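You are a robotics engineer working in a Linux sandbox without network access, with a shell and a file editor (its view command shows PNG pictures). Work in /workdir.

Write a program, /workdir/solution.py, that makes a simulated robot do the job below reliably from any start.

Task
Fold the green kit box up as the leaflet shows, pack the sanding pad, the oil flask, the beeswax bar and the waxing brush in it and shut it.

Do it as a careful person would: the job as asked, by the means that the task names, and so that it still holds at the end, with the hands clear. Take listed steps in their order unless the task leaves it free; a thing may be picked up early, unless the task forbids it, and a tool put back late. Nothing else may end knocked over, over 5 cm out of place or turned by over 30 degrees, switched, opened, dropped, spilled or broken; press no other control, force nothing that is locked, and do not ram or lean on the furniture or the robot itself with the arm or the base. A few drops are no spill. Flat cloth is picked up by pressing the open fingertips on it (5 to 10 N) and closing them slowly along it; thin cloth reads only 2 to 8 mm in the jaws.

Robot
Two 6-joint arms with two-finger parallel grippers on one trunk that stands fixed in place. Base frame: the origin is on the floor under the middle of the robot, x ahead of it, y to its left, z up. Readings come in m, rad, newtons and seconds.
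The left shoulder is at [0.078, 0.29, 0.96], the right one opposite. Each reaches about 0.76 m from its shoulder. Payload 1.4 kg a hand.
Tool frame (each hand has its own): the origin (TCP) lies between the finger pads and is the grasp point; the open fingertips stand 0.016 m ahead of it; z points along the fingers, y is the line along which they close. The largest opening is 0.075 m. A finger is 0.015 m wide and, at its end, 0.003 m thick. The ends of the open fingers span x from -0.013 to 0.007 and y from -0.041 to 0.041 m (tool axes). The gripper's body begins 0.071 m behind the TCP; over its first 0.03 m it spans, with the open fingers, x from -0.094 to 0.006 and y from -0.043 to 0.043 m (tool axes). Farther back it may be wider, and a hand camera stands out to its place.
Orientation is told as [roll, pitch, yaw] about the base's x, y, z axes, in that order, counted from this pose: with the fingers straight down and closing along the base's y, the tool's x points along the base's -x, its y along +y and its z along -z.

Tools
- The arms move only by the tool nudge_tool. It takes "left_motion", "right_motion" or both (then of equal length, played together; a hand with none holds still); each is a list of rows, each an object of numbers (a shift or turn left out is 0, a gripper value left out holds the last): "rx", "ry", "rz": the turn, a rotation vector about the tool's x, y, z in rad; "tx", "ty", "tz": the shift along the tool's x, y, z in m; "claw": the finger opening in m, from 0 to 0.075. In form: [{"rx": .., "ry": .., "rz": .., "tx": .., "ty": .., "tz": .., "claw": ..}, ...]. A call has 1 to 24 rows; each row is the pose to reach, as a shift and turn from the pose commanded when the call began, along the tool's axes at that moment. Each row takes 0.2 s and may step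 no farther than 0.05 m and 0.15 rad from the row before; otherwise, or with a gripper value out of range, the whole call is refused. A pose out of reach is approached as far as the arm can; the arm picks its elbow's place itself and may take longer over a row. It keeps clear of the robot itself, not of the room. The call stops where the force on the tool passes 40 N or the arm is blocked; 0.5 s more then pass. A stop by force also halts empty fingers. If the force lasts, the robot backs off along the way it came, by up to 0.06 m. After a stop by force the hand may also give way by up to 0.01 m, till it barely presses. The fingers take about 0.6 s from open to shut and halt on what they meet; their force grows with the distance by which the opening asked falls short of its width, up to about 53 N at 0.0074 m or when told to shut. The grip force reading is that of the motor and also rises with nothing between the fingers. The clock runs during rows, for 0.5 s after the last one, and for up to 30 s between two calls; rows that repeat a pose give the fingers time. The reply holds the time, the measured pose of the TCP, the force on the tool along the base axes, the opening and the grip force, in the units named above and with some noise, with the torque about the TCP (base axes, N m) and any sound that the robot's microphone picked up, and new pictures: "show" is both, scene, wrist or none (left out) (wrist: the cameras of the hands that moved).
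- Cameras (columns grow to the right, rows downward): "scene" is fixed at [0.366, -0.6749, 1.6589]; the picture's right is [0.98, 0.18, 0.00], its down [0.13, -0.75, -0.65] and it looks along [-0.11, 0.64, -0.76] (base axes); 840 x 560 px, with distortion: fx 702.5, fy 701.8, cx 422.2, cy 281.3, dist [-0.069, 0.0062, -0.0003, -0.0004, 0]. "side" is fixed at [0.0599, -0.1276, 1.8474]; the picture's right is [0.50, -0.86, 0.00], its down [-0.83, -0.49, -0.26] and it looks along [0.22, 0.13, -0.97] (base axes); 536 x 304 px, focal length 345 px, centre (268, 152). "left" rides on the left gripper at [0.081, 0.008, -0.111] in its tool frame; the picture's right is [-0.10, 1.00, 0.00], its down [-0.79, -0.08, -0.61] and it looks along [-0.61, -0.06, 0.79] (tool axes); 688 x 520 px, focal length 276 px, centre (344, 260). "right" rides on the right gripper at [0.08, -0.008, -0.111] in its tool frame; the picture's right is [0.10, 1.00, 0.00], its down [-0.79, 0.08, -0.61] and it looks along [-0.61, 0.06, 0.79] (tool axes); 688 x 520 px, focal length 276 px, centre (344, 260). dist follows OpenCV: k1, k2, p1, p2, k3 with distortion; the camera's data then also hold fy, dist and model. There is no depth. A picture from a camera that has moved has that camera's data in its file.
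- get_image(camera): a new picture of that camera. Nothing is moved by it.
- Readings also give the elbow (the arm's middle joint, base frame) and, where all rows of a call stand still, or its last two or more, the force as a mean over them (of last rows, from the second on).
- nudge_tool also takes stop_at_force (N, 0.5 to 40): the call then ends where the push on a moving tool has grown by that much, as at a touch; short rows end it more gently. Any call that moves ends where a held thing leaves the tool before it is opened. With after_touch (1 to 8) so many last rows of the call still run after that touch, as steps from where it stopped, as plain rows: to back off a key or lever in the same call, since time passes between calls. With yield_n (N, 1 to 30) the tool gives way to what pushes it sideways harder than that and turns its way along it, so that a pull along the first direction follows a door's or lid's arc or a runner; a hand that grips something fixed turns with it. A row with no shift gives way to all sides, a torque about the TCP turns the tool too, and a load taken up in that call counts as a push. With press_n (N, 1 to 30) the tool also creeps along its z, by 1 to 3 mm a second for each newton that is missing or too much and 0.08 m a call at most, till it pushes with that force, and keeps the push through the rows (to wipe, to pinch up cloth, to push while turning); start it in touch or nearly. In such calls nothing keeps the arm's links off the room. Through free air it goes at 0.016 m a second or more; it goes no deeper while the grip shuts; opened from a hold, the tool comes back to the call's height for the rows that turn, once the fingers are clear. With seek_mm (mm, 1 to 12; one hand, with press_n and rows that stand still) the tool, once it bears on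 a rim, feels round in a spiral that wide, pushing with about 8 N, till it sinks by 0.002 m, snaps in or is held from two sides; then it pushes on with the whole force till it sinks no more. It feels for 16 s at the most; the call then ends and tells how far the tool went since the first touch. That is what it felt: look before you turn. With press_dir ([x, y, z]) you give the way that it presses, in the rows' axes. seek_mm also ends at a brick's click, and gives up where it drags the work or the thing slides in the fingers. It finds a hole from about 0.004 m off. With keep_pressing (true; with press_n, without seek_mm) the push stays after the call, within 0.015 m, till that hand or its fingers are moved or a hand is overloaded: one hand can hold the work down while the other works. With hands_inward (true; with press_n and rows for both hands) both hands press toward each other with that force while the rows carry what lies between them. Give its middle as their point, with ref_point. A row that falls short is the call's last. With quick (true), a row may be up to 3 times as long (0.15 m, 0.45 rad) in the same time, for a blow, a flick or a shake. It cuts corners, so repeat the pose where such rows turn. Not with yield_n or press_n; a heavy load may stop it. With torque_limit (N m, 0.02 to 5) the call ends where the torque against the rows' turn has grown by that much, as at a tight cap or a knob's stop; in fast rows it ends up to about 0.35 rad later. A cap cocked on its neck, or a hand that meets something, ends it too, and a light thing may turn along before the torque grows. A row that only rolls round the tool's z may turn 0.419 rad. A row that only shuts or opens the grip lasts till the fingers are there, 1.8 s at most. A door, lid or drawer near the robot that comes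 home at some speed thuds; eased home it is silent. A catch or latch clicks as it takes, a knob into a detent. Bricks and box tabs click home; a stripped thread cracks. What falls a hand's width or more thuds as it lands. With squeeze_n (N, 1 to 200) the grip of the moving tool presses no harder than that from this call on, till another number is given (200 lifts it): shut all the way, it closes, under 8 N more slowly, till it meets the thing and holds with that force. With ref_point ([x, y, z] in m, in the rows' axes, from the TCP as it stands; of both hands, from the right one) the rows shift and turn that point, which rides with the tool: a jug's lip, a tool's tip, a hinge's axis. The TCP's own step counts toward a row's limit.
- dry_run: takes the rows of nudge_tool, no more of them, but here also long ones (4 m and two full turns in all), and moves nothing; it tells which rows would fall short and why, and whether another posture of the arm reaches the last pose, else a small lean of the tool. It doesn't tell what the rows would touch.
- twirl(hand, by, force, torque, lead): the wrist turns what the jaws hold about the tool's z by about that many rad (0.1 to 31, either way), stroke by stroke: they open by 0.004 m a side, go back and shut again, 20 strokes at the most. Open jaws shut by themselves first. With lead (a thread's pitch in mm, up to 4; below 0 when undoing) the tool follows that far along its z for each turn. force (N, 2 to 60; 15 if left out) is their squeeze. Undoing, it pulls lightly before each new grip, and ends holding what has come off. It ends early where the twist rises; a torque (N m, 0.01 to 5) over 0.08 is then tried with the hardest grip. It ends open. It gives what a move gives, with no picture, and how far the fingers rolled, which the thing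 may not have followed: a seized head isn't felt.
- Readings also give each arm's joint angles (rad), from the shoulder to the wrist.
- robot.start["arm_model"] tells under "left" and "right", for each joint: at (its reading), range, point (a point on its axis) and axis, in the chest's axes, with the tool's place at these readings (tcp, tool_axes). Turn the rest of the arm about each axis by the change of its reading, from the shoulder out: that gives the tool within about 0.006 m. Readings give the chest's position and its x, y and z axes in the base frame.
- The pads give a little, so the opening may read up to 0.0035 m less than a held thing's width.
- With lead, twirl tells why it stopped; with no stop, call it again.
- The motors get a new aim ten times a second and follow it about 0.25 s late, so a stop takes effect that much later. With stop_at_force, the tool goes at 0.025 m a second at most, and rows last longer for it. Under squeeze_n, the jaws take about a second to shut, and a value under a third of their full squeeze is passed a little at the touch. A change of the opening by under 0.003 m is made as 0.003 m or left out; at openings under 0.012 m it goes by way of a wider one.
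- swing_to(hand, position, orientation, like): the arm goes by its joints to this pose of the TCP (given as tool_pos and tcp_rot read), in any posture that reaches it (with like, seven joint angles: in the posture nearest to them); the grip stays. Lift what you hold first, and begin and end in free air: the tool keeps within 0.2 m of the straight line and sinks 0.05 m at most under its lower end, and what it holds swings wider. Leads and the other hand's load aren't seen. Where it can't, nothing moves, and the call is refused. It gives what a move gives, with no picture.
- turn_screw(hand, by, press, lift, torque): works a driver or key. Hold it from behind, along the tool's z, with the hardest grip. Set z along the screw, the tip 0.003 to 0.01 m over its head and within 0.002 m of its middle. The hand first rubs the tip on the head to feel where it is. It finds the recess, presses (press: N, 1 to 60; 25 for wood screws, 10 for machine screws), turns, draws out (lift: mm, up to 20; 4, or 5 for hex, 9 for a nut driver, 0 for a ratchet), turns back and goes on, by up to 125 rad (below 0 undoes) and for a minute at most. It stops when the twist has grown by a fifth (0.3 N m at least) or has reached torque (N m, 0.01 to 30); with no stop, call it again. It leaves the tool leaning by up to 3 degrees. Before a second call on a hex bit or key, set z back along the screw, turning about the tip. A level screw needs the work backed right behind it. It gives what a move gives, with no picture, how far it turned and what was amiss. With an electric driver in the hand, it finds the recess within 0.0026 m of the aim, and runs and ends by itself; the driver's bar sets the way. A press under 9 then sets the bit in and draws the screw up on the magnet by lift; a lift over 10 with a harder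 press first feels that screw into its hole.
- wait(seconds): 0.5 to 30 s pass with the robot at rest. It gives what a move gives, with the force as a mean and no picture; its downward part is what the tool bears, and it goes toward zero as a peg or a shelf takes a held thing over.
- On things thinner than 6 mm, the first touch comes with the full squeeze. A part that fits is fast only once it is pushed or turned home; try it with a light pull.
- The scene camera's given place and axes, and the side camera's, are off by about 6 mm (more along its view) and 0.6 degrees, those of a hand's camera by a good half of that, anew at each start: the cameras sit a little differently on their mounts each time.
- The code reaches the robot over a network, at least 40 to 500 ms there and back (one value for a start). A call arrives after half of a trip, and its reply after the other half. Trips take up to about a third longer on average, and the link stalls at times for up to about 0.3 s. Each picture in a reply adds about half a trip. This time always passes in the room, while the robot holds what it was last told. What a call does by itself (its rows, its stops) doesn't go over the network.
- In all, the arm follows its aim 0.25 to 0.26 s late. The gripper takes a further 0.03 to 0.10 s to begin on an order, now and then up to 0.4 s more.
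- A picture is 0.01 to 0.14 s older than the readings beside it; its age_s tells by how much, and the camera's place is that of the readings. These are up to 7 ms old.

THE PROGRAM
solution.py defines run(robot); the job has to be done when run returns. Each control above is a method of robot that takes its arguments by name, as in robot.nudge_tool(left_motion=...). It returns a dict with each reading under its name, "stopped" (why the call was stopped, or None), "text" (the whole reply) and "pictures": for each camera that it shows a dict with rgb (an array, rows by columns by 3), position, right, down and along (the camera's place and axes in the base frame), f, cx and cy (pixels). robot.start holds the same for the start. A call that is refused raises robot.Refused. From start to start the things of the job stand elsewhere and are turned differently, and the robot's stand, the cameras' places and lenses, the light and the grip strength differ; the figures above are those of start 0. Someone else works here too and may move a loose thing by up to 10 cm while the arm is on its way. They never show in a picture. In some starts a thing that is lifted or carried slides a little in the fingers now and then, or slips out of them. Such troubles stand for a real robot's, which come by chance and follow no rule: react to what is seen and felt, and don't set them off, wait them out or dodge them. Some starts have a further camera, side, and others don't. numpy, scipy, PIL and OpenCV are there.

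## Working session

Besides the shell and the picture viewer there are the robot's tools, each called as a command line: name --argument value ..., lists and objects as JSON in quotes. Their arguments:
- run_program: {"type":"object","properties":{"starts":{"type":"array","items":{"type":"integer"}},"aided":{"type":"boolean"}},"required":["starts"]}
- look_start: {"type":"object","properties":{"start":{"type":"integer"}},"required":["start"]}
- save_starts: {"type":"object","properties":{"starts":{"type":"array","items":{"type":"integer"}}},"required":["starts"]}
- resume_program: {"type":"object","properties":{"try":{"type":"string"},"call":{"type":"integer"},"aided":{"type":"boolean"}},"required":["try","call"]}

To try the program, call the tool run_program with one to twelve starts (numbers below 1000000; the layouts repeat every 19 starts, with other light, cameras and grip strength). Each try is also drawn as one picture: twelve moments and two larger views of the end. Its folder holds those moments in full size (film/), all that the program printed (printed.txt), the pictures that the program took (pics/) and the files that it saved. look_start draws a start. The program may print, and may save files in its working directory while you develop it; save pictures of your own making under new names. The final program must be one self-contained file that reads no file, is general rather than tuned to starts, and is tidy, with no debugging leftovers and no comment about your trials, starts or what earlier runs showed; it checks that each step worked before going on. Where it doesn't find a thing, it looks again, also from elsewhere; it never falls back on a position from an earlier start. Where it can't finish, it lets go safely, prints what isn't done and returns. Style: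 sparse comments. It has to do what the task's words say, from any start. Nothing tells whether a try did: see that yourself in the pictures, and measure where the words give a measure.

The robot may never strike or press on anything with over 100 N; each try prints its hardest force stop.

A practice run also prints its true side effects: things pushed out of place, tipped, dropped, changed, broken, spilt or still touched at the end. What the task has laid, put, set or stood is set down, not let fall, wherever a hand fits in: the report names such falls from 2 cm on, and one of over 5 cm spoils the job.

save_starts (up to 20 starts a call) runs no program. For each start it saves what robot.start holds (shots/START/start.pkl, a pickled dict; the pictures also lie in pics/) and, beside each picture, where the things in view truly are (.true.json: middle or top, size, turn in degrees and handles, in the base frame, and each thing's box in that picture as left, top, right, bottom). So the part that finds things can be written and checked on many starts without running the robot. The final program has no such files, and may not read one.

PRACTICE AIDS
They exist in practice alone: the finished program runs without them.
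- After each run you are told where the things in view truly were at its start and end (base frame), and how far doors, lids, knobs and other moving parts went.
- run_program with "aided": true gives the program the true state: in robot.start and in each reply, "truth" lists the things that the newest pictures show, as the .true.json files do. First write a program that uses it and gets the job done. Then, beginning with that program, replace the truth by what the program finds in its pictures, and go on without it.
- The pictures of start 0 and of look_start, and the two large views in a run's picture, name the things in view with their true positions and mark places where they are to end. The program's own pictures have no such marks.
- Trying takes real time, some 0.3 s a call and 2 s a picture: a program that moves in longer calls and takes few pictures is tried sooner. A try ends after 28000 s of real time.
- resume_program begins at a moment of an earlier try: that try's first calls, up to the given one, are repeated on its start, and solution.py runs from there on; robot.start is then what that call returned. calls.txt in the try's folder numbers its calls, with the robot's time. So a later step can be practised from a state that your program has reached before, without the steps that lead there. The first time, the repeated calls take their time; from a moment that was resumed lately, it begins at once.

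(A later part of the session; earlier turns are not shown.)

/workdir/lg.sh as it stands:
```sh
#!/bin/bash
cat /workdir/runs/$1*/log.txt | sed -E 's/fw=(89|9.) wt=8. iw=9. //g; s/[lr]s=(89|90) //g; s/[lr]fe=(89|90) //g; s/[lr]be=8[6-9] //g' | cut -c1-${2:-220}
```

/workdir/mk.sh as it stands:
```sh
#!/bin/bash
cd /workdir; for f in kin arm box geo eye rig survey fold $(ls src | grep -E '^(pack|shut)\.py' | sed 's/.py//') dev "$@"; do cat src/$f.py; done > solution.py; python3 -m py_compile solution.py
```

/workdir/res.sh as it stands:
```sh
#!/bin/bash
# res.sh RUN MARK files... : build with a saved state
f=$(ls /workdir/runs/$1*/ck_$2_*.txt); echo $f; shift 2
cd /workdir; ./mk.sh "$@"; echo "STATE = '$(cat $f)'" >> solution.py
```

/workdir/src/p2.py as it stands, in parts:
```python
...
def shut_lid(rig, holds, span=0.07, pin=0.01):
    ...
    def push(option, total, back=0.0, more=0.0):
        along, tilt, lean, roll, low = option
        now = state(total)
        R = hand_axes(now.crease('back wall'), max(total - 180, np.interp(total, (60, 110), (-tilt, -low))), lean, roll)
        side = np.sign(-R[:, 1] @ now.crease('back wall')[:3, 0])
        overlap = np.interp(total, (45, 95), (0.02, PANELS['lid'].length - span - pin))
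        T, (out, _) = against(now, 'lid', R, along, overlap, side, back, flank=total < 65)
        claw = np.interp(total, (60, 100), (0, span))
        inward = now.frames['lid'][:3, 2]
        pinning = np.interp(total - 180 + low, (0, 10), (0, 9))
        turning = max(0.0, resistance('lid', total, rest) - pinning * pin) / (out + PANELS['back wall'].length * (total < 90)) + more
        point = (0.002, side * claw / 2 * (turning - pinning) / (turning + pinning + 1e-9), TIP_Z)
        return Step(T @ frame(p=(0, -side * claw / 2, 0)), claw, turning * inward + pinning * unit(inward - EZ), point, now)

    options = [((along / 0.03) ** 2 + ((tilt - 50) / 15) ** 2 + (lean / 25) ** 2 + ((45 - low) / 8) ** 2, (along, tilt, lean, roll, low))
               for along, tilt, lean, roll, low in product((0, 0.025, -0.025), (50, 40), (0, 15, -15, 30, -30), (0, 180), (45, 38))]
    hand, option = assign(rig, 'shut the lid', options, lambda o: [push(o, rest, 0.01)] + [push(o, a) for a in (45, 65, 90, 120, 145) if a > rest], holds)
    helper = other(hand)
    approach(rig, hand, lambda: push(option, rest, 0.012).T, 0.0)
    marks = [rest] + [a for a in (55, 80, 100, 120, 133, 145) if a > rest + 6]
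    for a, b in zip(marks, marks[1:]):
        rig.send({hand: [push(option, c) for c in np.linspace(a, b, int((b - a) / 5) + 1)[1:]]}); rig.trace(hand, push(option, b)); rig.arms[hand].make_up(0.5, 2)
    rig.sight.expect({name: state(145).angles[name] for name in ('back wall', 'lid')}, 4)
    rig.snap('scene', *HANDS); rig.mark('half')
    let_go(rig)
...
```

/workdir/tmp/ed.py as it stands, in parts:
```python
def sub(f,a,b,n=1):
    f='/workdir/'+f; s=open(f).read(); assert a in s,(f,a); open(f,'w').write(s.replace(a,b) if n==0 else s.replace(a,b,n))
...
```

```bash
cd /workdir; cat src/eye.py; cat tmp/off.py tmp/t.py tmp/ed.py
```

```text
# ---------------------------------------------------------------- pictures
GREEN = 0.09


def cam_pose(data):
    u, _, v = np.linalg.svd(np.c_[data['right'], data['down'], data['along']])
    return frame(u @ v, data['position'])


class Picture:
    def __init__(self, camera, data):
        self.camera = camera
        self.focal = np.array([data['f'], data.get('fy', data['f'])])
        self.centre = np.array([data['cx'], data['cy']]) - 0.5
        self.dist = np.array(data.get('dist', np.zeros(5)), float)
        self.rgb = cv2.GaussianBlur(np.asarray(data['rgb'], np.float32), (0, 0), 0.7)
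        red, green, blue = self.rgb.transpose(2, 0, 1)
        self.green = (green - np.maximum(red, 0.85 * blue)) / (cv2.GaussianBlur(green + red, (0, 0), 5) + 10)
        self.clear = np.ones(self.green.shape, np.float32)

    def project(self, C, pts):
        q = (np.asarray(pts) - C[:3, 3]) @ C[:3, :3]
        x, y = (q[:, :2] / np.maximum(q[:, 2:], 1e-3)).T
        r2, k = np.minimum(x * x + y * y, 2.0), self.dist
        scale = 1 + k[0] * r2 + k[1] * r2 * r2
        return np.c_[x * scale + 2 * k[2] * x * y + k[3] * (r2 + 2 * x * x), y * scale + k[2] * (r2 + 2 * y * y) + 2 * k[3] * x * y] * self.focal + self.centre

    def on_plane(self, C, uv, z):
        flat = cv2.undistortPoints(((np.asarray(uv, float) - self.centre) / self.focal).reshape(-1, 1, 2), np.eye(3), self.dist)[:, 0]
        rays = np.c_[flat, np.ones(len(flat))] @ C[:3, :3].T
        return C[:3, 3] + rays * ((z - C[2, 3]) / np.minimum(rays[:, 2], -1e-6))[:, None]

    def hide(self, C, spheres, margin):
        depth = (spheres[:, :3] - C[:3, 3]) @ C[:3, 2]
        reach = np.linalg.norm(spheres[:, :3] - C[:3, 3], axis=1)
        for uv, r, d, far in zip(self.project(C, spheres[:, :3]), spheres[:, 3] + margin, depth, reach):
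            if d > max(1.2 * r, 0.4 * far):
                cv2.circle(self.clear, tuple(int(a) for a in uv), int(self.focal[0] * r * far / d / np.sqrt(d * d - r * r)) + 1, 0, -1)


def sample(image, uv, outside=0.0):
    return map_coordinates(image, [uv[..., 1], uv[..., 0]], order=1, cval=outside)


# ---------------------------------------------------------------- the box's edges in a picture
NAMES = list(PANELS)
SLOTS = [np.array([(32 * s, 65.5), (32 * s, 69.8), (68.3 * s, 69.8), (68.3 * s, 65.5)]) / 1000 for s in (1, -1)]


def within(outline, point):
    return cv2.pointPolygonTest(np.float32(outline[:, :2]), (float(point[0]), float(point[1])), False) >= 0


def cut_edges():
    """Points along the card's cut edges, their outward directions (both in their panel's frame) and their panels."""
    flats = [apply(panel.flat, panel.outline) for panel in PANELS.values()]
    found = []
    for index, outline in list(enumerate(flats)) + [(0, np.c_[slot, np.full(4, CARD / 2)]) for slot in SLOTS]:
        own, hole = inv(PANELS[NAMES[index]].flat), outline is not flats[index]
        for a, b in zip(outline, np.roll(outline, -1, 0)):
            length = np.linalg.norm(b - a)
            out = np.cross(b - a, EZ) / length
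            out *= -1 if within(outline, (a + b) / 2 + 0.0005 * out) != hole else 1
            for t in np.linspace(0.004, length - 0.004, int(length / 0.006)):
                p = a + (b - a) * t / length
                tab = NAMES[index] == 'inner wall' and out[1] > 0.9 and 0.031 < abs(p[0]) < 0.069
                if hole or not (tab or any(within(flat, p + 0.0012 * out) for flat in flats)):
                    found.append((apply(own, p), own[:3, :3] @ out, index))
    return map(np.array, zip(*found))


def lineage(name):
    return [] if name is None else lineage(PANELS[name].parent) + [name]


EDGE_AT, EDGE_OUT, EDGE_PANEL = cut_edges()
CARRIES = np.array([[hinge in lineage(name) for hinge in NAMES[1:]] for name in NAMES])
HULLS = [ConvexHull(panel.outline[:, :2]).equations for panel in PANELS.values()]


def first_hit(box, eye, pts, owner):
    """How far along the rays to the points (1: at the point) they meet a panel other than their own."""
    hit = np.full(len(pts), np.inf)
    for index, F in enumerate(box.frames.values()):
        start, rays = (eye - F[:3, 3]) @ F[:3, :3], (pts - eye) @ F[:3, :3]
        t = (np.sign(start[2]) * CARD / 3 - start[2]) / (rays[:, 2] + 1e-12)
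        inside = ((start[:2] + t[:, None] * rays[:, :2]) @ HULLS[index][:, :2].T + HULLS[index][:, 2]).max(1) < 0
        hit = np.where(inside & (t > 0) & (owner != index), np.minimum(hit, t), hit)
    return hit


def visible_edges(picture, C, box, panels=None):
    """Where green card should end in the picture: the points, their pixels, the outward directions there, and their panels."""
    pick = np.isin(EDGE_PANEL, [NAMES.index(name) for name in panels or NAMES])
    owner, eye = EDGE_PANEL[pick], C[:3, 3]
    F = np.array(list(box.frames.values()))[owner]
    pts = np.einsum('nij,nj->ni', F[:, :3, :3], EDGE_AT[pick]) + F[:, :3, 3]
    out = np.einsum('nij,nj->ni', F[:, :3, :3], EDGE_OUT[pick])
    face = F[:, :3, 2] * np.sign(((eye - pts) * F[:, :3, 2]).sum(1))[:, None]
    pts += face * CARD / 2
    uv = picture.project(C, pts)
    along = picture.project(C, pts + 0.001 * np.cross(out, face)) - uv
    across = np.c_[along[:, 1], -along[:, 0]] / (np.linalg.norm(along, axis=1)[:, None] + 1e-9)
    per_mm = ((picture.project(C, pts + 0.001 * out) - uv) * across).sum(1)
    across *= np.sign(per_mm)[:, None]
    cut = ((picture.project(C, pts - CARD * face) - uv) * across).sum(1)
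    step = out * np.minimum(0.002 / (np.abs(per_mm) + 1e-9), 0.01)[:, None]
    seen = (first_hit(box, eye, pts - step, owner) > 1) & (np.abs(per_mm) > 0.2) & (np.linalg.norm(along, axis=1) > 0.15)
    seen &= (first_hit(box, eye, pts + step, owner) > np.where(cut > 1.3, 1, 99)) & ((pts - eye) @ C[:3, 2] > 0.03)
    seen &= (sample(picture.clear, uv + 4 * across) > 0.99) & (sample(picture.clear, uv - 4 * across) > 0.99)
    return pts[seen], uv[seen], across[seen], owner[seen]


def find_edges(picture, uv, across, reach):
    """The offset from each pixel, within its reach, at which the green ends; NaN where it doesn't."""
    offsets = np.arange(-int(np.max(reach, initial=0)) - 2.5, int(np.max(reach, initial=0)) + 3, 0.5)
    at = uv[:, None] + offsets[:, None] * across[:, None]
    green = sample(picture.green, at)
    drop = (green[:, :-4] - green[:, 4:]) * (green[:, :-4] > GREEN / 2) * (green[:, 4:] < 0.7 * green[:, :-4]) * (sample(picture.clear, at[:, 4:]) > 0.99)
    share = np.abs(offsets[2:-2]) / (np.reshape(reach, (-1, 1)) + 0.5)
    best = np.clip((np.minimum(drop, 0.12 + 0.1 * drop) * (1 - 0.5 * share) * (share <= 1)).argmax(1), 3, len(offsets) - 8)
    rows = np.arange(len(uv))[:, None]
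    peak = (green[:, :-4] - green[:, 4:])[rows, best[:, None] + np.arange(-3, 4)].clip(1e-3) ** 3
    offset = offsets[2:-2][best] + peak @ np.arange(-1.5, 2, 0.5) / peak.sum(1)
    return np.where(drop[rows[:, 0], best] > 0.05, offset, np.nan)


def edge_slopes(picture, C, box, pts, across, owner, tipped):
    """How the edges shift in the picture with the camera's pose, the box's pose and its folds."""
    q = (pts - C[:3, 3]) @ C[:3, :3]
    own = np.c_[across, -(across * q[:, :2]).sum(1) / q[:, 2]] * picture.focal[0] / q[:, 2:]
    world = own @ C[:3, :3].T
    F = np.array(list(box.frames.values()))[1:]
    folds = -np.einsum('nhi,hi->nh', np.cross(pts[:, None] - F[:, :3, 3], world[:, None]), F[:, :3, 1]) * (CARRIES[owner] * 1 - tipped * (np.array(NAMES[1:]) == 'back wall')) * rad(1)
    return np.c_[np.cross(own, q), -own, world[:, :2], np.cross(pts - box.pose[:3, 3], world)[:, 2], folds]


def fingertip(picture, uv):
    """The pixel of a fingertip that stands out against the green near uv, or None."""
    zoom, half = 4, 16
    grid = np.stack(np.meshgrid(*2 * [np.arange(-half, half, 1 / zoom)]), -1) + uv
    green = sample(picture.green, grid)
    around = np.median(green[:6 * zoom])
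    count, parts = cv2.connectedComponents(np.uint8(green < (around + np.percentile(green[-3 * zoom:], 10)) / 2))
    if around < GREEN or count != 2 or not parts[-1].any() or parts[0].any() or parts[:half * zoom, [0, -1]].any():
        return None
    top = parts.any(1).argmax()
    return np.array([grid[top:top + 2 * zoom][parts[top:top + 2 * zoom] > 0][:, 0].mean(), grid[top, 0, 1]])


def twist(v):
    return frame(expm(v[:3]), v[3:6])


def box_at(v, tipped):
    """Tipped: the lid lies on the table, and what the back wall's crease has kept lifts the tray."""
    pose, angles = frame(expm(EZ * v[2]), (v[0], v[1], TABLE)), dict(zip(NAMES, np.r_[0, v[3:]]))
    return Box(pose @ LINKS['back wall'] @ bend(-angles['back wall'] * tipped) @ inv(LINKS['back wall']), angles)


class Sight:
    """One running estimate of both arms' calibration, the fixed cameras' mounts, and the box's pose and folds."""
    PARTS = {'left': slice(0, 22), 'right': slice(22, 44), 'scene': slice(44, 50), 'side': slice(50, 56)}
    BOX = 56
    tipped = False

    def __init__(self, arms, pictures):
        self.arms = arms
        self.mounts = {name: cam_pose(data) for name, data in pictures.items() if name not in HANDS}
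        self.x = np.r_[PRIOR_MEAN, PRIOR_MEAN, np.zeros(12 + 2 + len(NAMES))]
        self.cov = np.diag(np.r_[PRIOR_SD, PRIOR_SD, ([0.008] * 3 + [0.006, 0.006, 0.012]) * 2, 0.02, 0.02, 0.06, np.full(len(NAMES) - 1, 0.1)] ** 2)
        self.known = None, None
        for hand in HANDS:
            arms[hand].x = self.x[self.PARTS[hand]]

    @property
    def box(self):
        key = np.r_[self.x[self.BOX:], self.tipped]
        if not np.array_equal(self.known[0], key):
            self.known = key, box_at(key[:-1], self.tipped)
        return self.known[1]

    def expect(self, angles, doubt=3.0):
        for name, angle in angles.items():
            i = self.BOX + 2 + NAMES.index(name)
            self.x[i], self.cov[i], self.cov[:, i] = angle, 0, 0
            self.cov[i, i] = doubt ** 2

    def loosen(self, shift):
        self.cov[self.BOX:self.BOX + 3, self.BOX:self.BOX + 3] += np.diag([1, 1, 50]) * shift ** 2

    def drift(self, hand):
        """A new posture brings errors of its own."""
        i = self.PARTS[hand].start + np.arange(10, 16)
        self.cov[i, i] += np.repeat([0.0006, 0.0005], 3) ** 2

    def camera(self, name, x=None):
        x = (self.x if x is None else x)[self.PARTS[name]]
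        if name not in HANDS:
            return self.mounts[name] @ twist(x)
        arm = self.arms[name]
        return arm.true_pose(arm.q, arm.lag, x) @ arm.camera_mount(x)

    def slopes(self, name, measure):
        base = measure(self.x)
        out = np.zeros((len(base), len(self.x)))
        for i in np.arange(len(self.x))[self.PARTS[name]]:
            out[:, i] = (measure(self.x + 1e-5 * (np.arange(len(self.x)) == i)) - base) / 1e-5
        return out

    def prepare(self, name, data):
        picture, C = Picture(name, data), self.camera(name)
        for hand, arm in self.arms.items():
            spheres = arm_spheres(hand, arm.pose, arm.width, arm.q)
            picture.hide(C, spheres[SETBACK < 0.1] if hand == name else spheres, 0.005 if hand == name else 0.015)
        picture.shake = 0.05
        if name in HANDS:
            picture.clear[345:, 140:580] = 0
            picture.shake = 0.4 + 0.4 * np.linalg.norm(self.arms[name].strain)
        return picture

    def see_fingers(self, picture):
        arm = self.arms[picture.camera]
        for side in (1, -1) if arm.width > 0.03 else (0,) if arm.width < 0.001 else ():
            def pixel(x):
                return picture.project(arm.camera_mount(x[self.PARTS[arm.hand]]), [APEX + [0, side * (arm.width / 2 + APEX_Y), 0]])[0]
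            uv = fingertip(picture, pixel(self.x))
            if uv is not None:
                H, miss = self.slopes(arm.hand, pixel), uv - pixel(self.x)
                weight = np.linalg.inv(H @ self.cov @ H.T + np.eye(2))
                if miss @ weight @ miss < 14:
                    self.x += self.cov @ H.T @ weight @ miss
                    self.cov -= self.cov @ H.T @ weight @ H @ self.cov

    def fit(self, picture, panels=None, commit=True):
        """Lays the box's edges onto the picture; where most of them are found there, the estimate takes that up."""
        C0 = self.camera(picture.camera)

        def offset(x):
            D = inv(C0) @ self.camera(picture.camera, x)
            return np.r_[logm(D[:3, :3]), D[:3, 3]]
        H = np.vstack([self.slopes(picture.camera, offset), np.eye(len(self.x))[self.BOX:]])
        prior = H @ self.cov @ H.T
        prior[:6, :6] += np.diag(np.repeat([0.004, 0.001], 3) * picture.shake) ** 2
        z, info = np.zeros(len(H)), np.linalg.inv(prior)
        for scale in 3 * 0.62 ** np.arange(8):
            C, box = C0 @ twist(z), box_at(self.x[self.BOX:] + z[6:], self.tipped)
            pts, uv, across, owner = visible_edges(picture, C, box, panels)
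            if len(pts) < 15:
                return 0.0
            J = edge_slopes(picture, C, box, pts, across, owner, self.tipped)
            reach = np.clip(scale * np.sqrt(((J @ prior) * J).sum(1)), 3, 60)
            miss = find_edges(picture, uv, across, reach)
            ok = np.isfinite(miss)
            noise = 1.0 + 0.0005 * picture.focal[0] / ((pts[ok] - C[:3, 3]) @ C[:3, 2])
            goal = miss[ok] + J[ok] @ z
            for width in (0.6, 0.3, 0.2):
                weight = 1 / (noise ** 2 + (0.3 * reach[ok]) ** 2) / (1 + ((goal - J[ok] @ z) / (width * reach[ok] + 0.5 * noise)) ** 2) ** 2
                cov = np.linalg.inv(info + (J[ok].T * weight) @ J[ok])
                z = cov @ (J[ok].T * weight) @ goal
        found = (np.abs(goal - J[ok] @ z) < noise).sum() / len(pts)
        self.last = (C0 @ twist(z), box_at(self.x[self.BOX:] + z[6:], self.tipped), len(pts), z @ info @ z)
        if found > 0.6 and commit:
            gain = self.cov @ H.T @ info
            self.x += gain @ z
            self.cov -= gain @ (prior - cov) @ gain.T
            self.cov = (self.cov + self.cov.T) / 2
        return found

    def locate(self, pictures):
        """Searches the whole table for the box, folded as it is thought to be."""
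        cell, pad = 0.005, 70
        xs, ys = np.arange(-pad, 110 + pad) * cell + 0.15, np.arange(-pad, 170 + pad) * cell - 0.3
        box = self.box.moved(np.eye(4))
        pts = np.vstack([apply(box.frames[name], [(x, y, 0) for x in np.arange(p.low[0] + 0.004, p.high[0], 0.02) for y in np.arange(p.low[1] + 0.004, p.high[1], 0.02)
                                                 if within(p.outline, (x, y))]) for name, p in PANELS.items()])
        level = np.round(pts[:, 2] / 0.015).astype(int)
        layers = {}
        for k in set(level):
            grid = np.stack(np.meshgrid(xs, ys, [TABLE + CARD + 0.015 * k], indexing='ij'), -1).reshape(-1, 3)
            votes = [sample(np.clip(picture.green / GREEN - 1, -1, 0.5) * picture.clear, picture.project(C, grid)) * (0.4 if picture.camera in HANDS else 1)
                     for picture, C in pictures]
            layers[k] = sum(votes).reshape(len(xs), len(ys))
        best = (-np.inf,)
        for yaw in rad(np.arange(0, 360, 3)):
            cells = np.round(pts @ expm(EZ * yaw).T / cell).astype(int) + pad
            score = sum(layers[k][i:i + 110, j:j + 170] for k, (i, j, _) in zip(level, cells))
            i, j = np.unravel_index(score.argmax(), score.shape)
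            best = max(best, (score[i, j], xs[pad + i], ys[pad + j], yaw))
        self.x[self.BOX:self.BOX + 3] = best[1:]
        self.loosen(0.012)


APEX, APEX_Y = np.array([0.004, 0, TIP_Z]), 0.0024
# offline: load a checkpoint
import sys,glob,os; os.chdir('/workdir/tmp')
for f in 'kin arm box geo eye rig survey fold pack shut dev'.split():
    if os.path.exists(f'/workdir/src/{f}.py'): exec(compile(open(f'/workdir/src/{f}.py').read(), f, 'exec'))
def ck(run,mark):
    g=DevRig.__new__(DevRig); restore(g, zlib.decompress(base64.b64decode(open(glob.glob(f'/workdir/runs/{run}*/ck_{mark}_*.txt')[0]).read()))); return g
def why(g,hand,steps,rival=None):
    for s in steps:
        c,q=g.reach_cost(hand,s.T); r=g.room_cost(hand,s,q,rival); print(f'  reach {c:.1f} room {r:.1f} strain {g.strain_cost(hand,s,q):.1f}',deg(q).round(),{k:round(v*1000) for k,v in g.tight.items() if v<0})
class Ideal:
    """a robot that goes exactly where it's told"""
    class Refused(Exception): pass
    def __init__(s,g): s.g=g; s.w={h:g.arms[h].width for h in HANDS}; s.calls=0; s.rows=0
    def reply(s):
        r=dict(stopped=None,text='',time=0)
        for h,a in s.g.arms.items():
            T=fk(h,a.aim); r.update({h+'_tool_pos':T[:3,3],h+'_tcp_rot':Rot.from_matrix(T[:3,:3]@DOWN.T).as_euler('xyz'),h+'_width':s.w[h],h+'_grip_force':0,h+'_wrist_force':np.zeros(3)})
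        return r
    def nudge_tool(s,**k):
        s.calls+=1
        for h in HANDS:
            for w in k.get(h+'_motion') or []: s.w[h]=w.get('claw',s.w[h]); s.rows+=1
        return s.reply()
    def wait(s,**k): return s.reply()
def dry(g):
    g.robot=Ideal(g); g.look=lambda *c:1.0; g.snap=lambda *c:None; g.mark=lambda n:None; g.sounds=[]; g.record=[]
exec(open('/workdir/tmp/off.py').read()); exec(open('/workdir/src/p1.py').read()); exec(open('/workdir/src/p2.py').read())
g=ck('036','folded'); dry(g); g.true['flap']=53; g.peek(); g.verbose=False
shut_lid(g,RIM)
def sub(f,a,b,n=1):
    f='/workdir/'+f; s=open(f).read(); assert a in s,(f,a); open(f,'w').write(s.replace(a,b) if n==0 else s.replace(a,b,n))
def cut(f,a,b,new):
    f='/workdir/'+f; s=open(f).read(); i=s.index(a); j=s.index(b,i) if b else len(s); open(f,'w').write(s[:i]+new+s[j:])
```

```bash
cd /workdir; grep -n "^def \|^[A-Z_]* *=" runs/035_start15/solution.py | tail -22 | cut -c1-150; awk '/^def clamp/,0' runs/035_start15/solution.py | cut -c1-260 | grep -v '^STATE'
```

```text
1276:LOG = None
1277:def say(*a): print(*a, file=LOG, flush=True) if LOG else print(*a)
1278:def short(n): return ''.join(w[0] for w in n.split()) if ' ' in n else n[:2]
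1279:EDGE = {(372, 185): .165}
1297:def dump(g):
1302:def restore(g, data):
1370:def run(robot):
1379:STATE = None
1381:BASE=[('base',s) for s in ((0,-0.03),(0,0.03),(0,-0.05),(0,0.05),(0,0))]
1382:def opening(g):
1390:def until(g,done,op,*a,n=4):
1397:def sides(g):
1402:def ears(g,end,holds=BASE):
1405:def front(g):
1410:def play(g):
1412:def clamp(box, name, grip, back=0.0):
1420:def twist_fold(rig, name, top, grips, holds):
1440:def wing_grips(name):
1445:def raise_back(rig, holds):
1473:LID=[('lid',(o,a)) for o,a in ((0.02,0),(0.0,0),(0.02,0.03),(0.02,-0.03),(0.05,0),(-0.015,0))]
1474:def play(g):
1484:STATE = 'eJzUvHk4VX8XPiyUojSXZkWSVJJSyjqKUIRMCZnJPM9kSKZIxjJnLCFFyLiOKWlQ0qBBQpKUlEqT6lVa398zv8/7Xs/Vdf3OH+mcvc/en733Omu673v5scdtYrL8eh2MFQwfb2xo
def clamp(box, name, grip, back=0.0):
    """The pose in which the jaws take a panel by its faces, their tips at a spot of it; heading 0 points at its crease."""
    out, along, heading, flip = grip
    F = box.frames[name]
    R = tool(F[:3, :3] @ turn(EZ, heading) @ -EX, y=flip * F[:3, 2])
    return at_point(R, apply(F, (out, along, 0)), (0.002, 0, TIP_Z + back))


def twist_fold(rig, name, top, grips, holds):
    rest = rig.box.angles[name]
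    def held(grip, angle, claw=0.0, back=0.0):
        now = rig.box.folded({name: angle})
        return Step(clamp(now, name, grip, back), claw, box=now)
    hand, grip = assign(rig, 'fold the ' + name, grips, lambda o: [held(o, rest, 0.04, 0.03)] + [held(o, a, 0.003) for a in np.linspace(rest, top, 5)], holds)
    approach(rig, hand, lambda: held(grip, rest, 0.04, 0.035).T, 0.04)
    rig.follow(hand, [held(grip, rest, 0.04, 0.015), held(grip, rest, 0.03), held(grip, rest, 0.02)], limit=3)
    rig.send({hand: [held(grip, rest)]}); rig.trace(hand, held(grip, rest)); rig.snap(hand, 'scene')
    for a, b in zip((rest, 60, 110, 130, 145, 155), (60, 110, 130, 145, 155, 165)):
        if a < top:
            b = min(b, top)
            rig.send({hand: [held(grip, c) for c in np.linspace(a, b, int((b - a) / 8) + 2)[1:]]}); rig.trace(hand, held(grip, b))
    rig.snap(hand, 'scene')
    kept = kept_angle(rig.true[name])
    rig.ease(hand, [held(grip, c) for c in np.linspace(top, kept, 9)])
    rig.send({hand: [held(grip, kept, 0.03)] * 2 + [held(grip, kept, 0.03, b) for b in (0.015, 0.03, 0.045)]}); rig.trace(hand, held(grip, kept))
    rig.peek()


def wing_grips(name):
    s = np.sign(apply(inv(PANELS[name].flat), (0, -0.3, 0))[1])
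    return [((turned / 40) ** 2, (0.028, s * 0.02, s * (90 - turned), flip)) for turned in (0, 15, 30, 45, -15, -30) for flip in (1, -1)]


def raise_back(rig, holds):
    rest = rig.box.angles['flap']
    def state(a, end): return rig.box.folded({'back wall': a, 'lid': np.interp(a, (0, 20), (0, 4)), 'flap': np.interp(a, (0, 30, 90), (max(rest, 36), 25, end))})
    def held(grip, a, claw=0.0, back=0.0):
        along, first, last, end = grip
        return Step(clamp(state(a, end), 'flap', (0.024, along, np.interp(a, (20, 85), (first, last)), flip), back), claw, box=state(a, end))
    def under(grip, back):
        T = held(grip, 0).T; H = rig.box.crease('flap')
        low = -np.sign(T[2, 1])
        return Step(at_point(T[:3, :3], apply(H, (0.0445 * np.cos(rad(rest)) - 0.014 + back, grip[0], 0.003)), (0.002, low * 0.012, TIP_Z)), 0.024)
    flip = 1
    grips = [((first / 30) ** 2 + ((last - first) / 50) ** 2 + (along / 0.06) ** 2 + ((15 - end) / 30) ** 2, (along, first, last, end))
             for along, first, last, end in product((0, 0.03, -0.03, 0.05, -0.05), (0, 15, -15, 30, -30), range(-60, 61, 15), (15, 0, -15))]
    hand, grip = assign(rig, 'raise the back wall', grips, lambda o: [under(o, 0.025), under(o, 0)] + [held(o, a, 0.003) for a in (10, 45, 70, 90)], holds)
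    approach(rig, hand, lambda: shifted(under(grip, 0.025).T, 0.01 * EZ), 0.024)
    rig.follow(hand, [under(grip, b) for b in (0.022, 0.012, 0.0, 0.0)], limit=3); rig.snap(hand, 'scene')
    s = under(grip, 0)
    rig.send({hand: [Step(shifted(s.T, 0.008 * EZ), 0.012), held(grip, 3, 0.006)]}, rest=1); rig.trace(hand, held(grip, 3)); rig.snap(hand)
    for a, b in ((3, 30), (30, 60), (60, 80), (80, 94)):
        rig.send({hand: [held(grip, c, 0.006) for c in np.linspace(a, b, 6)[1:]]}); rig.trace(hand, held(grip, b))
    rig.snap('scene')
    for a, b in ((94, 42), (42, 20), (20, 3), (3, 0)):
        rig.send({hand: [held(grip, c, 0.006) for c in np.linspace(a, b, 7)[1:]]}); rig.trace(hand, held(grip, b))
    rig.ease(hand, [held(grip, c, 0.006) for c in np.linspace(0, 20, 6)]); rig.trace(hand, held(grip, 20))
    rig.send({hand: [held(grip, 20, 0.03)] * 2 + [held(grip, 20, 0.03, b) for b in (0.015, 0.03, 0.045)]}); rig.trace(hand, held(grip, 20))
    rig.peek()


LID=[('lid',(o,a)) for o,a in ((0.02,0),(0.0,0),(0.02,0.03),(0.02,-0.03),(0.05,0),(-0.015,0))]
def play(g):
    g.snap('scene'); g.peek(); say(g.status())
    g.travel('right',home_pose('right')); g.travel('left',home_pose('left')); g.snap('scene')
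    g.sight.tipped=True; g.true['back wall']=14; g.peek(); g.verbose=False
    for name in ('left wing','right wing'):
        until(g,lambda: g.box.angles[name]>14, peel,[name],[0,0.015,-0.015],LID)
        g.verbose=True
        until(g,lambda: g.box.angles[name]>70, fold_over,name,168,[0,0.015,-0.015],LID,n=2)
        g.verbose=False
    g.mark('wings')
```

```bash
cd /workdir; awk '/^def play/{c++} c>=2' runs/031_start15/solution.py | cut -c1-260 | grep -v '^STATE'; awk '/^def seat/,/^def [^s]/' runs/031_start15/solution.py | tail -40 | cut -c1-250; ./lg.sh 031
```

```text
def play(g):
    h='left'; arm=g.arms[h]; H=g.box.crease('front wall')
    g.peek(); arm.bias=np.zeros(6)
    back=-H[:3,1]*np.sign(H[:3,1]@arm.goal[:3,0])
    R=tool(-EZ,x=-back)@turn(EY,22)
    def at(z,claw,down=0.0,inward=2.0): return Step(at_point(R,apply(H,(-0.004,0,z))-0.066*back),claw,-down*EZ-inward*H[:3,0],HEEL)
    def depth(): return apply(inv(H),tip_of(arm.pose))[2]
    g.send({h:[Step(P,0.022) for P in line(arm.pose,at(0.02,0).T,0.01,0.06)]},rest=1,squeeze_n=200); g.trace(h,at(0.02,0))
    g.follow(h,[at(0.018,0.016),at(0.016,0.012)],limit=4)
    g.snap(h,'right','scene')
    for f in (4,8,11,14,17,20,23,26):
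        s=at(depth(),None,f); g.send({h:[s]},rest=1); say('tip z',depth()); g.trace(h,s)
    g.snap(h,'right')
    s=at(depth(),0.0,24); g.send({h:[s]},rest=2); g.trace(h,s)
    g.send({h:[at(depth(),0.03,f) for f in (24,24,16,8,0)]+[at(depth()+0.01,0.03)]},rest=1); g.trace(h,s)
    g.mark('seated')
    back = -H[:3, 1] * np.sign(H[:3, 1] @ arm.goal[:3, 0])
    R = tool(-EZ, x=-back) @ turn(EY, lean)
    T = at_point(R, apply(H, (-0.0035, 0, 0.058)) + 0.05 * back, HEEL)
    say('heel z', apply(T, HEEL)[2] - TABLE, 'tip', tip_of(T)[2] - TABLE, 'reach', rig.reach_cost(hand, T), rig.room_cost(hand, Step(T, 0.012), arm.joints_for(T)[0], rig.spheres(other(hand))), {k: round(v * 1000) for k, v in rig.tight.items()})
    rig.ease(hand, [Step(P, 0.014) for P in line(arm.pose, T, 0.01, 0.06)])
    rig.trace(hand, Step(T, point=HEEL)); rig.snap(hand, other(hand), 'scene')
    for k in range(3):
        rig.send({hand: [Step(T, 0.012, -force * part * EZ, HEEL) for part in (0.25, 0.5, 0.75, 1)[3 * (k > 0):]]}, rest=1)
        rig.trace(hand, Step(T, point=HEEL))
        T = shifted(T, EZ * min(0, (apply(arm.pose, HEEL) - apply(T, HEEL))[2]))
    rig.snap(hand, other(hand), 'scene')
    rig.send({hand: [Step(T, 0.0, -force * EZ, HEEL)]}, rest=3)
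    rig.trace(hand, Step(T, point=HEEL))
    rig.send({hand: [Step(T, 0.03, -force * part * EZ, HEEL) for part in (1, 1, 0.6, 0.3, 0)] + [Step(shifted(T, 0.01 * EZ))]})
    rig.trace(hand, Step(T, point=HEEL))

import pickle, base64, zlib, time
np.set_printoptions(precision=1, suppress=True, linewidth=170)
LOG = None
def say(*a): print(*a, file=LOG, flush=True) if LOG else print(*a)
def short(n): return ''.join(w[0] for w in n.split()) if ' ' in n else n[:2]
EDGE = {(372, 185): .165}
class Spy:
    def __init__(self, robot, g): self.robot, self.g, self.start, self.Refused = robot, g, robot.start, robot.Refused; self.cmd = {h: g.arms[h].cmd for h in HANDS}
    def get_image(self, **k): r = self.robot.get_image(**k); self.g.seen(r); return r
    def wait(self, **k): r = self.robot.wait(**k); self.g.seen(r); return r
    def swing_to(self, **k):
        r = self.robot.swing_to(**k); self.g.seen(r); h = k['hand']; say('  SWING', h, r['stopped'])
        self.cmd[h] = read_pose({h + '_tool_pos': k['position'], h + '_tcp_rot': k['orientation']}, h); return r
    def nudge_tool(self, **k):
        rows = {h: [(self.cmd[h] @ frame(expm([w['r' + c] for c in 'xyz']), [w['t' + c] for c in 'xyz']), w.get('claw')) for w in k[h + '_motion']] for h in HANDS if h + '_motion' in k}
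        r = self.robot.nudge_tool(**k); self.g.seen(r)
        for h in rows: self.cmd[h] = read_pose(r, h) if r['stopped'] else rows[h][-1][0]
        self.g.record.append(dict(call=self.g.calls, rows=rows, opt={a: b for a, b in k.items() if 'motion' not in a}, reply={a: b for a, b in r.items() if a != 'pictures'}))
        if r['stopped']:
            self.cmd = {h: read_pose(r, h) for h in HANDS}
            say('  STOPPED', r['stopped'])
            for h in rows: say('  STOP call', self.g.calls, h, 'rows', len(rows[h]), 'q', deg(ik(h, read_pose(r, h))[0]), 'last', deg(ik(h, rows[h][-1][0])[0]))
        return r
def dump(g):
   328 l  err [12.6 -2.8  0.5] load [-3.   0.4  2.7] w 20/0 g 2 fw=90 wt=43 iw=122 ls=87 rs=87 rbe=-8 | 0.442 0.067 166
   329 l  err [11.7 -2.1  1.3] load [-2.5 -1.2  1.3] w 14/16 g 6 fw=90 wt=50 iw=122 ls=88 rs=88 rbe=-8 | 0.442 0.067 166
   330 l  err [ 9.6 -0.9  2.6] load [-4.4 -1.5  3.5] w 12/12 g 4 fw=90 wt=54 iw=121 ls=88 rs=88 rbe=-8 | 0.441 0.067 166
  STOPPED stopped in row 1 (left hand): the held thing left the tool; the commanded pose is now the measured one
  STOP call 334 left rows 2 q [-21.7  71.   47.4  82.9   1.1  -9. ] last [-21.8  75.   47.5  87.9   5.   -7.9]
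tip z 0.011033499470407993
   335 l  err [10.4 -1.8  6.5] load [-4.4 -1.5 -3.7] w 12/-1 g 3 fw=90 wt=56 iw=120 ls=88 rs=88 rbe=-8 | 0.442 0.068 166
tip z 0.011002162033405982
   336 l  err [ 9.6 -1.9  6.4] load [-6.  -1.4 -7.6] w 12/-1 g 2 fw=90 wt=56 iw=120 ls=88 rs=88 rbe=-8 | 0.442 0.068 166
tip z 0.010813530370144875
   337 l  err [ 9.3 -2.1  6.2] load [ -7.2  -1.4 -10.3] w 12/-1 g 3 fw=90 wt=56 iw=119 ls=88 rs=88 rbe=-8 | 0.442 0.068 166
tip z 0.010657346039746884
   338 l  err [ 8.9 -1.8  6. ] load [ -8.5  -1.4 -13.1] w 12/-1 g 3 fw=90 wt=57 iw=119 ls=88 rs=88 rbe=-8 | 0.442 0.068 166
tip z 0.00992274629155887
   339 l  err [ 7.5 -1.8  4.9] load [ -9.6  -1.4 -15.4] w 12/-1 g 3 fw=90 wt=60 iw=117 ls=88 rs=88 rbe=-8 | 0.442 0.068 166
tip z 0.008605691219962464
   340 l  err [ 6.8 -2.1  4.1] load [-10.9  -1.4 -17.9] w 12/-1 g 4 fw=90 wt=68 iw=109 ls=88 rs=88 rbe=-8 | 0.442 0.068 166
tip z 0.0076808082760544405
   341 l  err [ 6.2 -2.1  4.1] load [-12.1  -1.4 -20.8] w 12/-1 g 3 fw=90 wt=69 iw=108 ls=88 rs=88 rbe=-8 | 0.442 0.068 166
tip z 0.004511115266059296
   342 l  err [ 4.7 -2.1  0.9] load [-13.1  -1.4 -22.9] w 12/-1 g 4 fw=90 wt=69 iw=108 ls=88 rs=88 rbe=-8 | 0.442 0.068 166
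   345 l  err [ 6.8 -2.1  8.6] load [-12.9  -1.6 -23.2] w 9/0 g 57 fw=90 wt=71 iw=109 ls=88 rs=88 rbe=-8 | 0.442 0.067 166
  SOUND ['heard: click, click']
   346 l  err [-1.9 -9.3 12. ] load [ 0.8 -0.3  0.5] w 30/0 g 0 rbe=-8 | 0.442 0.068 166
MARK seated 346 t 540.1 rbe=-8 | 0.442 0.068 166
END 346 540.1 rbe=-8 | 0.442 0.068 166
```

View /workdir/start0/pics/000_scene.png

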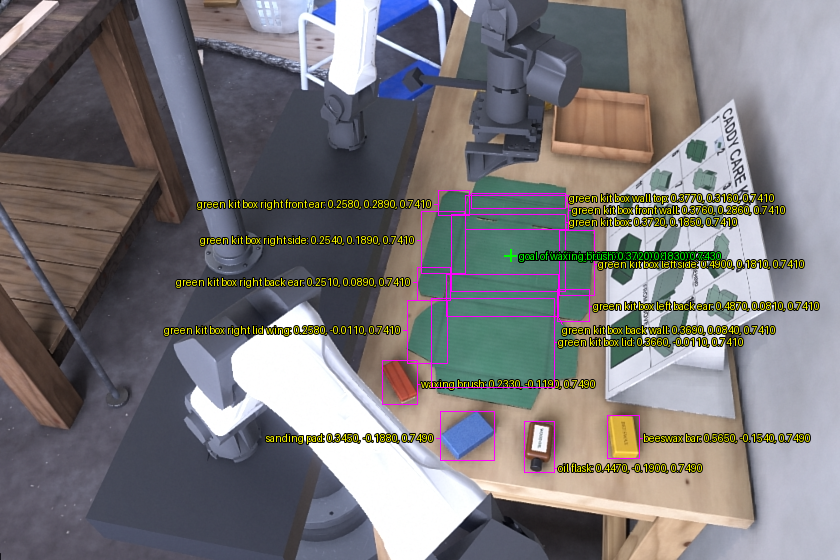

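```bash
cd /workdir; mkdir -p old/ctx6; cp src/* old/ctx6/; ./lg.sh 036 | tail -32 | cut -c1-200; cd tmp; python3 - <<'E'
from ed import *
sub('src/p2.py',"max(total - 180, np.interp(total, (60, 110), (-tilt, -low)))","min(-last, max(total - 180, np.interp(total, (60, 110), (-tilt, -low))))")
sub('src/p2.py',"along, tilt, lean, roll, low = option","along, tilt, lean, roll, low, last = option")
sub('src/p2.py',"((45 - low) / 8) ** 2, (along, tilt, lean, roll, low))","((45 - low) / 8) ** 2 + last / 10, (along, tilt, lean, roll, low, last))")
sub('src/p2.py',"for along, tilt, lean, roll, low in product((0, 0.025, -0.025), (50, 40), (0, 15, -15, 30, -30), (0, 180), (45, 38))]","for along, tilt, lean, roll, low, last in product((0, 0.025, -0.025), (50, 40), (0, 15, -15, 30, -30), (0, 180), (45, 38), (0, 10, 20))]")
sub('src/p2.py',"(45, 65, 90, 120, 145) if","(45, 65, 90, 120, 145, 165, 180) if")
E
python3 t.py
```

```text
   holder left tip err [-6.   1.7 -3.7] load [  0.6   0.5 -20.7] F [-2.2  3.7 24.5]
r fold the flap ((0, -15, 0, 180), None) cost -2.6 reach 0.0 {}
  522 look right 0.92 [-3.   1.6 -1.3] bw=17 fl=18 lw=91 rw=91 | 0.443 0.062 167  TRUE bw=17 fl=18 lw=91 rw=91 | 0.445 0.061 166 tilt 17
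=> bw=17 fl=95 lw=91 rw=91 | 0.445 0.061 166 tilt 17
MARK folded 551 t 844.0 bw=18 fl=95 lw=91 rw=91 | 0.446 0.065 166
END 551 844.0 bw=18 fl=95 lw=91 rw=91 | 0.446 0.065 166
   holder left tip err [0.8 0.9 0.5] load [  0.7  -0.1 -21.1] F [0. 0. 0.]
r shut the lid ((0, 50, -15, 180, 45, 0), ('wall top', (0.0035, 0.07), 156, 38, 270)) cost 12.6 reach 0.1 {'arm': -3}
l tuck (0, 35, 0, 90) cost 0.0 reach 0.0 {}
fw=90 wt=84 iw=95 bw=18 fl=53 ls=89 lw=91 lfe=90 lbe=87 rs=89 rw=91 rfe=90 rbe=87 | 0.446 0.065 166
fw=90 wt=84 iw=95 bw=18 fl=53 ls=89 lw=91 lfe=90 lbe=87 rs=89 rw=91 rfe=90 rbe=87 | 0.446 0.065 166
```

```bash
cd /workdir; ./res.sh 035_start15 wings p1 p2
```

```text
/workdir/runs/035_start15/ck_wings_520.txt
```

resume_program --try "035_start15" --call 520 --aided true

```text
start 15: the program ran to its end; ended at 929 s after 71 calls; force stops 0; side effects: none; picture: runs/039_start15/film.png
truly, at the start (base frame, m): green kit box middle [0.437, 0.067, 0.741], turned 166.0 degrees; sanding pad middle [0.413, -0.312, 0.749], turned 79.0 degrees; green kit box inside top [0.437, 0.066, 0.743], turned 166.0 degrees; oil flask middle [0.683, -0.333, 0.749], turned 162.0 degrees; beeswax bar middle [0.541, -0.334, 0.749], turned 72.0 degrees; waxing brush middle [0.314, -0.339, 0.749], turned -85.0 degrees; green kit box right back ear middle [0.298, -0.001, 0.741], turned to 0.0 degrees (shut 90.0, open 0.0); green kit box right lid wing middle [0.285, -0.1, 0.741], turned to 0.0 degrees (shut 90.0, open 0.0); green kit box right side middle [0.322, 0.096, 0.741], turned to 0.0 degrees (shut 90.0, open 0.0); green kit box lid flap middle [0.368, -0.211, 0.741], turned to 0.0 degrees (shut 90.0, open 0.0); green kit box back wall middle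 [0.413, -0.031, 0.741], turned to -0.0 degrees (shut 90.0, open 0.0); green kit box lid middle [0.39, -0.123, 0.741], turned to -0.0 degrees (shut 90.0, open 0.0); green kit box right front ear middle [0.347, 0.193, 0.741], turned to -0.0 degrees (shut 90.0, open 0.0); green kit box left lid wing middle [0.493, -0.152, 0.741], turned to 0.0 degrees (shut 90.0, open 0.0); green kit box left back ear middle [0.527, -0.058, 0.741], turned to 0.0 degrees (shut 90.0, open 0.0); green kit box front wall middle [0.461, 0.165, 0.741], turned to -0.0 degrees (shut 90.0, open 0.0)
truly, at the end (base frame, m): green kit box middle [0.447, 0.067, 0.741], turned 167.0 degrees; sanding pad middle [0.413, -0.312, 0.749], turned 79.0 degrees; oil flask middle [0.683, -0.333, 0.749], turned 162.0 degrees; beeswax bar middle [0.541, -0.334, 0.749], turned 72.0 degrees; waxing brush middle [0.314, -0.339, 0.749], turned -85.0 degrees; duster middle [0.427, 0.421, 0.759], its own corners [[0.402, 0.458, 0.741], [0.387, 0.369, 0.741], [0.458, 0.407, 0.741], [0.523, 0.457, 0.748]], 21% lying open; green kit box wall top middle [0.463, 0.136, 0.795], turned to 83.9 degrees (shut 90.0, open 0.0); green kit box front wall middle [0.464, 0.139, 0.768], turned to 89.5 degrees (shut 90.0, open 0.0); green kit box inner wall middle [0.462, 0.132, 0.769], turned to 95.3 degrees (shut 90.0, open 0.0); green kit box lid flap middle [0.462, 0.129, 0.766], turned to 87.1 degrees (shut 90.0, open 0.0); green kit box right side middle [0.358, 0.088, 0.768], turned to 89.6 degrees (shut 90.0, open 0.0); green kit box right lid wing middle [0.362, 0.084, 0.771], turned to 90.8 degrees (shut 90.0, open 0.0); green kit box lid middle [0.446, 0.062, 0.791], turned to 93.0 degrees (shut 90.0, open 0.0); tray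 middle [0.63, 0.42, 0.754], turned -90.0 degrees; green kit box right back ear middle [0.37, 0.012, 0.768], turned to 89.6 degrees (shut 90.0, open 0.0); green kit box left lid wing middle [0.531, 0.044, 0.771], turned to 90.7 degrees (shut 90.0, open 0.0)
truly, parts that move: green kit box right back ear turns from 90 (shut) to 0 (open) degrees: 0 at the start, 0 to 90.1 on the way, 89.6 at the end; green kit box right lid wing turns from 90 (shut) to 0 (open) degrees: 0 at the start, 0 to 90.9 on the way, 90.8 at the end; green kit box right side turns from 90 (shut) to 0 (open) degrees: 0 at the start, 0 to 89.6 on the way, 89.6 at the end; green kit box lid flap turns from 90 (shut) to 0 (open) degrees: 0 at the start, 0 to 108.4 on the way, 87.1 at the end; green kit box back wall turns from 90 (shut) to 0 (open) degrees: -0 at the start, -0 to 90.5 on the way, 89.8 at the end; green kit box lid turns from 90 (shut) to 0 (open) degrees: -0 at the start, -0.1 to 93 on the way, 93 at the end; green kit box right front ear turns from 90 (shut) to 0 (open) degrees: -0 at the start, -0 to 89.6 on the way, 89.6 at the end; green kit box left lid wing turns from 90 (shut) to 0 (open) degrees: 0 at the start, 0 to 90.8 on the way, 90.7 at the end
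```

```bash
cd /workdir; ./lg.sh 039 | tail -42 | cut -c1-200
```

```text
MARK folded 544 t 837.2 bw=18 fl=57 lw=91 rw=91 | 0.446 0.065 166
   holder left tip err [-10.9   2.9  -4.5] load [  0.1   0.  -18. ] F [-0.1  1.5 22.1]
r shut the lid ((0, 50, -15, 180, 45, 0), ('wall top', (0.0035, 0.07), 96, 38, 135)) cost 12.3 reach 0.1 {}
  548 look right 0.78 [ 0.1  1.5 -0.3] bw=18 fl=57 lw=91 rw=91 | 0.444 0.064 166  TRUE bw=18 fl=57 lw=91 rw=91 | 0.446 0.065 166
   549 r  err [-5.  -3.8 -0.2] load [1.2 1.4 2.2] w 0/-1 g 44 bw=18 fl=57 lw=91 rw=91 | 0.446 0.065 166
   550 r bw:55 err [0.4 7.2 5.7] load [-0.2 -2.   5.9] w 0/0 g 44 bw=55 li=4 fl=56 lw=91 rw=91 | 0.446 0.065 166
   551 r bw:80 err [-2.3  4.5 -2.2] load [-1.5 -4.2  6.9] w 35/35 g 0 bw=77 li=7 fl=56 lw=91 rw=91 | 0.446 0.065 166
   552 r bw:90 li:10 err [-3.9  2.3 -4.6] load [-1.3 -2.7  5.8] w 70/70 g 0 bw=90 li=11 fl=56 lw=91 rw=91 rbe=90 | 0.446 0.065 166
   553 r bw:90 li:30 err [-1.7 -1.9 -6.5] load [-1.3 -1.9  4.3] w 70/70 g 0 bw=90 li=30 fl=56 lw=91 lbe=90 rw=91 rbe=90 | 0.446 0.065 167
   554 r bw:90 li:43 err [-1.4 -2.5 -6.8] load [-1.4 -1.9  3.5] w 70/70 g 0 bw=90 li=44 fl=56 lw=91 lbe=90 rw=91 rbe=90 | 0.446 0.065 167
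   555 r bw:89 li:56 err [-0.9 -4.1 -6.9] load [-0.9  1.9 -4. ] w 70/70 g 0 bw=90 li=56 fl=56 lw=91 lbe=90 rw=91 rbe=90 | 0.446 0.065 167
MARK half 558 t 866.2 bw=90 li=56 fl=56 lw=91 lbe=90 rw=91 rbe=90 | 0.446 0.065 167
   559 r  err [-1.1 -3.9 -6.8] load [-0.9  1.9 -3.9] w 70/70 g 0 bw=90 li=56 fl=56 lw=91 lbe=90 rw=91 rbe=90 | 0.447 0.065 167
l tuck (0, 35, 0, 90) cost 0.0 reach 0.0 {}
   562 r li:67 err [-0.7 -2.2 -5.9] load [-0.7  1.9 -4.8] w 70/70 g 0 bw=90 li=66 fl=56 lw=91 lbe=90 rw=91 rbe=90 | 0.447 0.066 167
  564 look scene left 0.89 [ 1.5 -4.1 -0. ] bw=91 li=66 fl=57 lw=91 rw=91 | 0.445 0.068 167  TRUE bw=90 li=66 fl=56 lw=91 lbe=90 rw=91 rbe=90 | 0.447 0.066 167
   566 l bw:87 li:70 err [-0.5 -1.8 -5.9] load [0.1 1.  0.7] w 0/0 g 44 bw=90 li=66 fl=56 lw=91 lbe=90 rw=91 rbe=90 | 0.447 0.067 167
   567 l bw:87 li:70 err [ 0.  -0.1  1.9] load [0.1 0.8 0.5] w 0/0 g 44 bw=90 li=66 fl=56 lw=91 lbe=90 rw=91 rbe=90 | 0.447 0.067 167
   568 l bw:87 li:70 err [-1.2  0.5  1.5] load [-0.2  0.7  0.5] w 0/0 g 44 bw=90 li=66 fl=58 lw=91 lbe=90 rw=91 rbe=90 | 0.447 0.067 167
MARK ready 568 t 882.9 bw=90 li=66 fl=58 lw=91 lbe=90 rw=91 rbe=90 | 0.447 0.067 167
   569 l bw:87 li:70 fl:69 err [-1.4  1.6  0.5] load [ 0.5 -0.8 -1. ] w 0/0 g 44 bw=90 li=67 fl=68 lw=91 lbe=90 rw=91 rbe=90 | 0.447 0.067 167
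   569 r bw:88 err [-2.  -4.7 -6. ] load [-0.5  2.7 -4.9] w 70/70 g 0 bw=90 li=67 fl=68 lw=91 lbe=90 rw=91 rbe=90 | 0.447 0.067 167
   570 l bw:87 li:70 fl:78 err [-1.2 -0.3 -0.6] load [ 0.  -1.3 -0.8] w 0/0 g 44 bw=90 li=67 fl=83 lw=91 lbe=90 rw=91 rbe=90 | 0.447 0.067 167
   570 r bw:88 err [-2.  -4.7 -6. ] load [-0.5  2.7 -4.9] w 70/70 g 0 bw=90 li=67 fl=83 lw=91 lbe=90 rw=91 rbe=90 | 0.447 0.067 167
   571 l bw:87 li:70 fl:88 err [-1.7 -1.  -2.3] load [ 0.2 -2.1 -0.6] w 0/0 g 44 bw=90 li=67 fl=95 lw=91 lbe=90 rw=91 rbe=90 | 0.447 0.067 167
   571 r bw:88 err [-2.  -4.7 -6. ] load [-0.5  2.7 -4.9] w 70/70 g 0 bw=90 li=67 fl=95 lw=91 lbe=90 rw=91 rbe=90 | 0.447 0.067 167
   572 l bw:87 li:71 fl:97 err [ 0.5 -2.1 -0.4] load [-0.3 -2.4  0.5] w 0/0 g 44 bw=90 li=68 fl=104 lw=91 lbe=90 rw=91 rbe=90 | 0.447 0.067 167
   572 r bw:88 li:68 err [-1.8 -4.8 -5.9] load [-0.7  2.4 -4.8] w 70/70 g 0 bw=90 li=68 fl=104 lw=91 lbe=90 rw=91 rbe=90 | 0.447 0.067 167
   573 l bw:87 li:71 fl:101 err [-1.6 -1.7 -2. ] load [-0.5 -2.5  1.2] w 0/0 g 44 bw=90 li=69 fl=108 lw=91 lbe=90 rw=91 rbe=90 | 0.447 0.067 167
   573 r bw:87 li:71 err [-1.3 -4.8 -6.2] load [-0.5  3.2 -7.7] w 70/70 g 0 bw=90 li=69 fl=108 lw=91 lbe=90 rw=91 rbe=90 | 0.447 0.067 167
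   574 l bw:87 li:74 fl:100 err [-1.3 -0.9 -0. ] load [-0.3 -2.5  1.1] w 0/0 g 44 bw=90 li=72 fl=107 lw=91 lbe=90 rw=91 rbe=90 | 0.447 0.067 167
   574 r bw:87 li:74 err [-1.5 -4.6 -6.3] load [-0.1  3.5 -8.7] w 70/70 g 0 bw=90 li=72 fl=107 lw=91 lbe=90 rw=91 rbe=90 | 0.447 0.067 167
   575 l bw:87 li:77 fl:99 err [-0.6  1.1 -0. ] load [ 0.7 -3.2  0.3] w 0/0 g 44 bw=90 li=76 fl=101 lw=91 lbe=90 rw=91 rbe=90 | 0.447 0.067 167
   575 r bw:87 li:77 err [-1.3 -4.6 -5.7] load [-0.1  3.3 -9.2] w 70/70 g 0 bw=90 li=76 fl=101 lw=91 lbe=90 rw=91 rbe=90 | 0.447 0.067 167
   579 l bw:87 li:77 fl:99 err [-3.1 48.8 25. ] load [-0.1 -0.2  0.1] w 0/0 g 44 bw=90 li=76 fl=98 lw=91 lbe=90 rw=91 rbe=90 | 0.447 0.067 167
   580 r bw:87 li:93 err [-2.7 -4.3 -4.4] load [  0.1   1.5 -14. ] w 70/70 g 0 bw=90 li=92 fl=88 lw=91 lbe=90 rw=91 rbe=90 | 0.447 0.067 167
   581 r bw:87 li:95 err [-3.1 -8.2 -5.6] load [ -0.1  -0.1 -20.6] w 70/70 g 0 bw=90 li=93 fl=87 lw=91 lbe=90 rw=91 rbe=90 | 0.447 0.067 167
MARK pressed 583 t 896.0 bw=90 li=93 fl=87 lw=91 lbe=90 rw=91 rbe=90 | 0.447 0.067 167
   584 r bw:87 li:95 err [-4.3 -3.  50.8] load [0.2 1.5 0.2] w 70/70 g 0 bw=90 li=93 fl=87 lw=91 lbe=90 rw=91 rbe=90 | 0.447 0.067 167
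bw=90 li=93 fl=87 lw=91 lbe=90 rw=91 rbe=90 | 0.447 0.067 167
bw=90 li=93 fl=87 lw=91 lbe=90 rw=91 rbe=90 | 0.447 0.067 167
END 591 927.3 bw=90 li=93 fl=87 lw=91 lbe=90 rw=91 rbe=90 | 0.447 0.067 167
```

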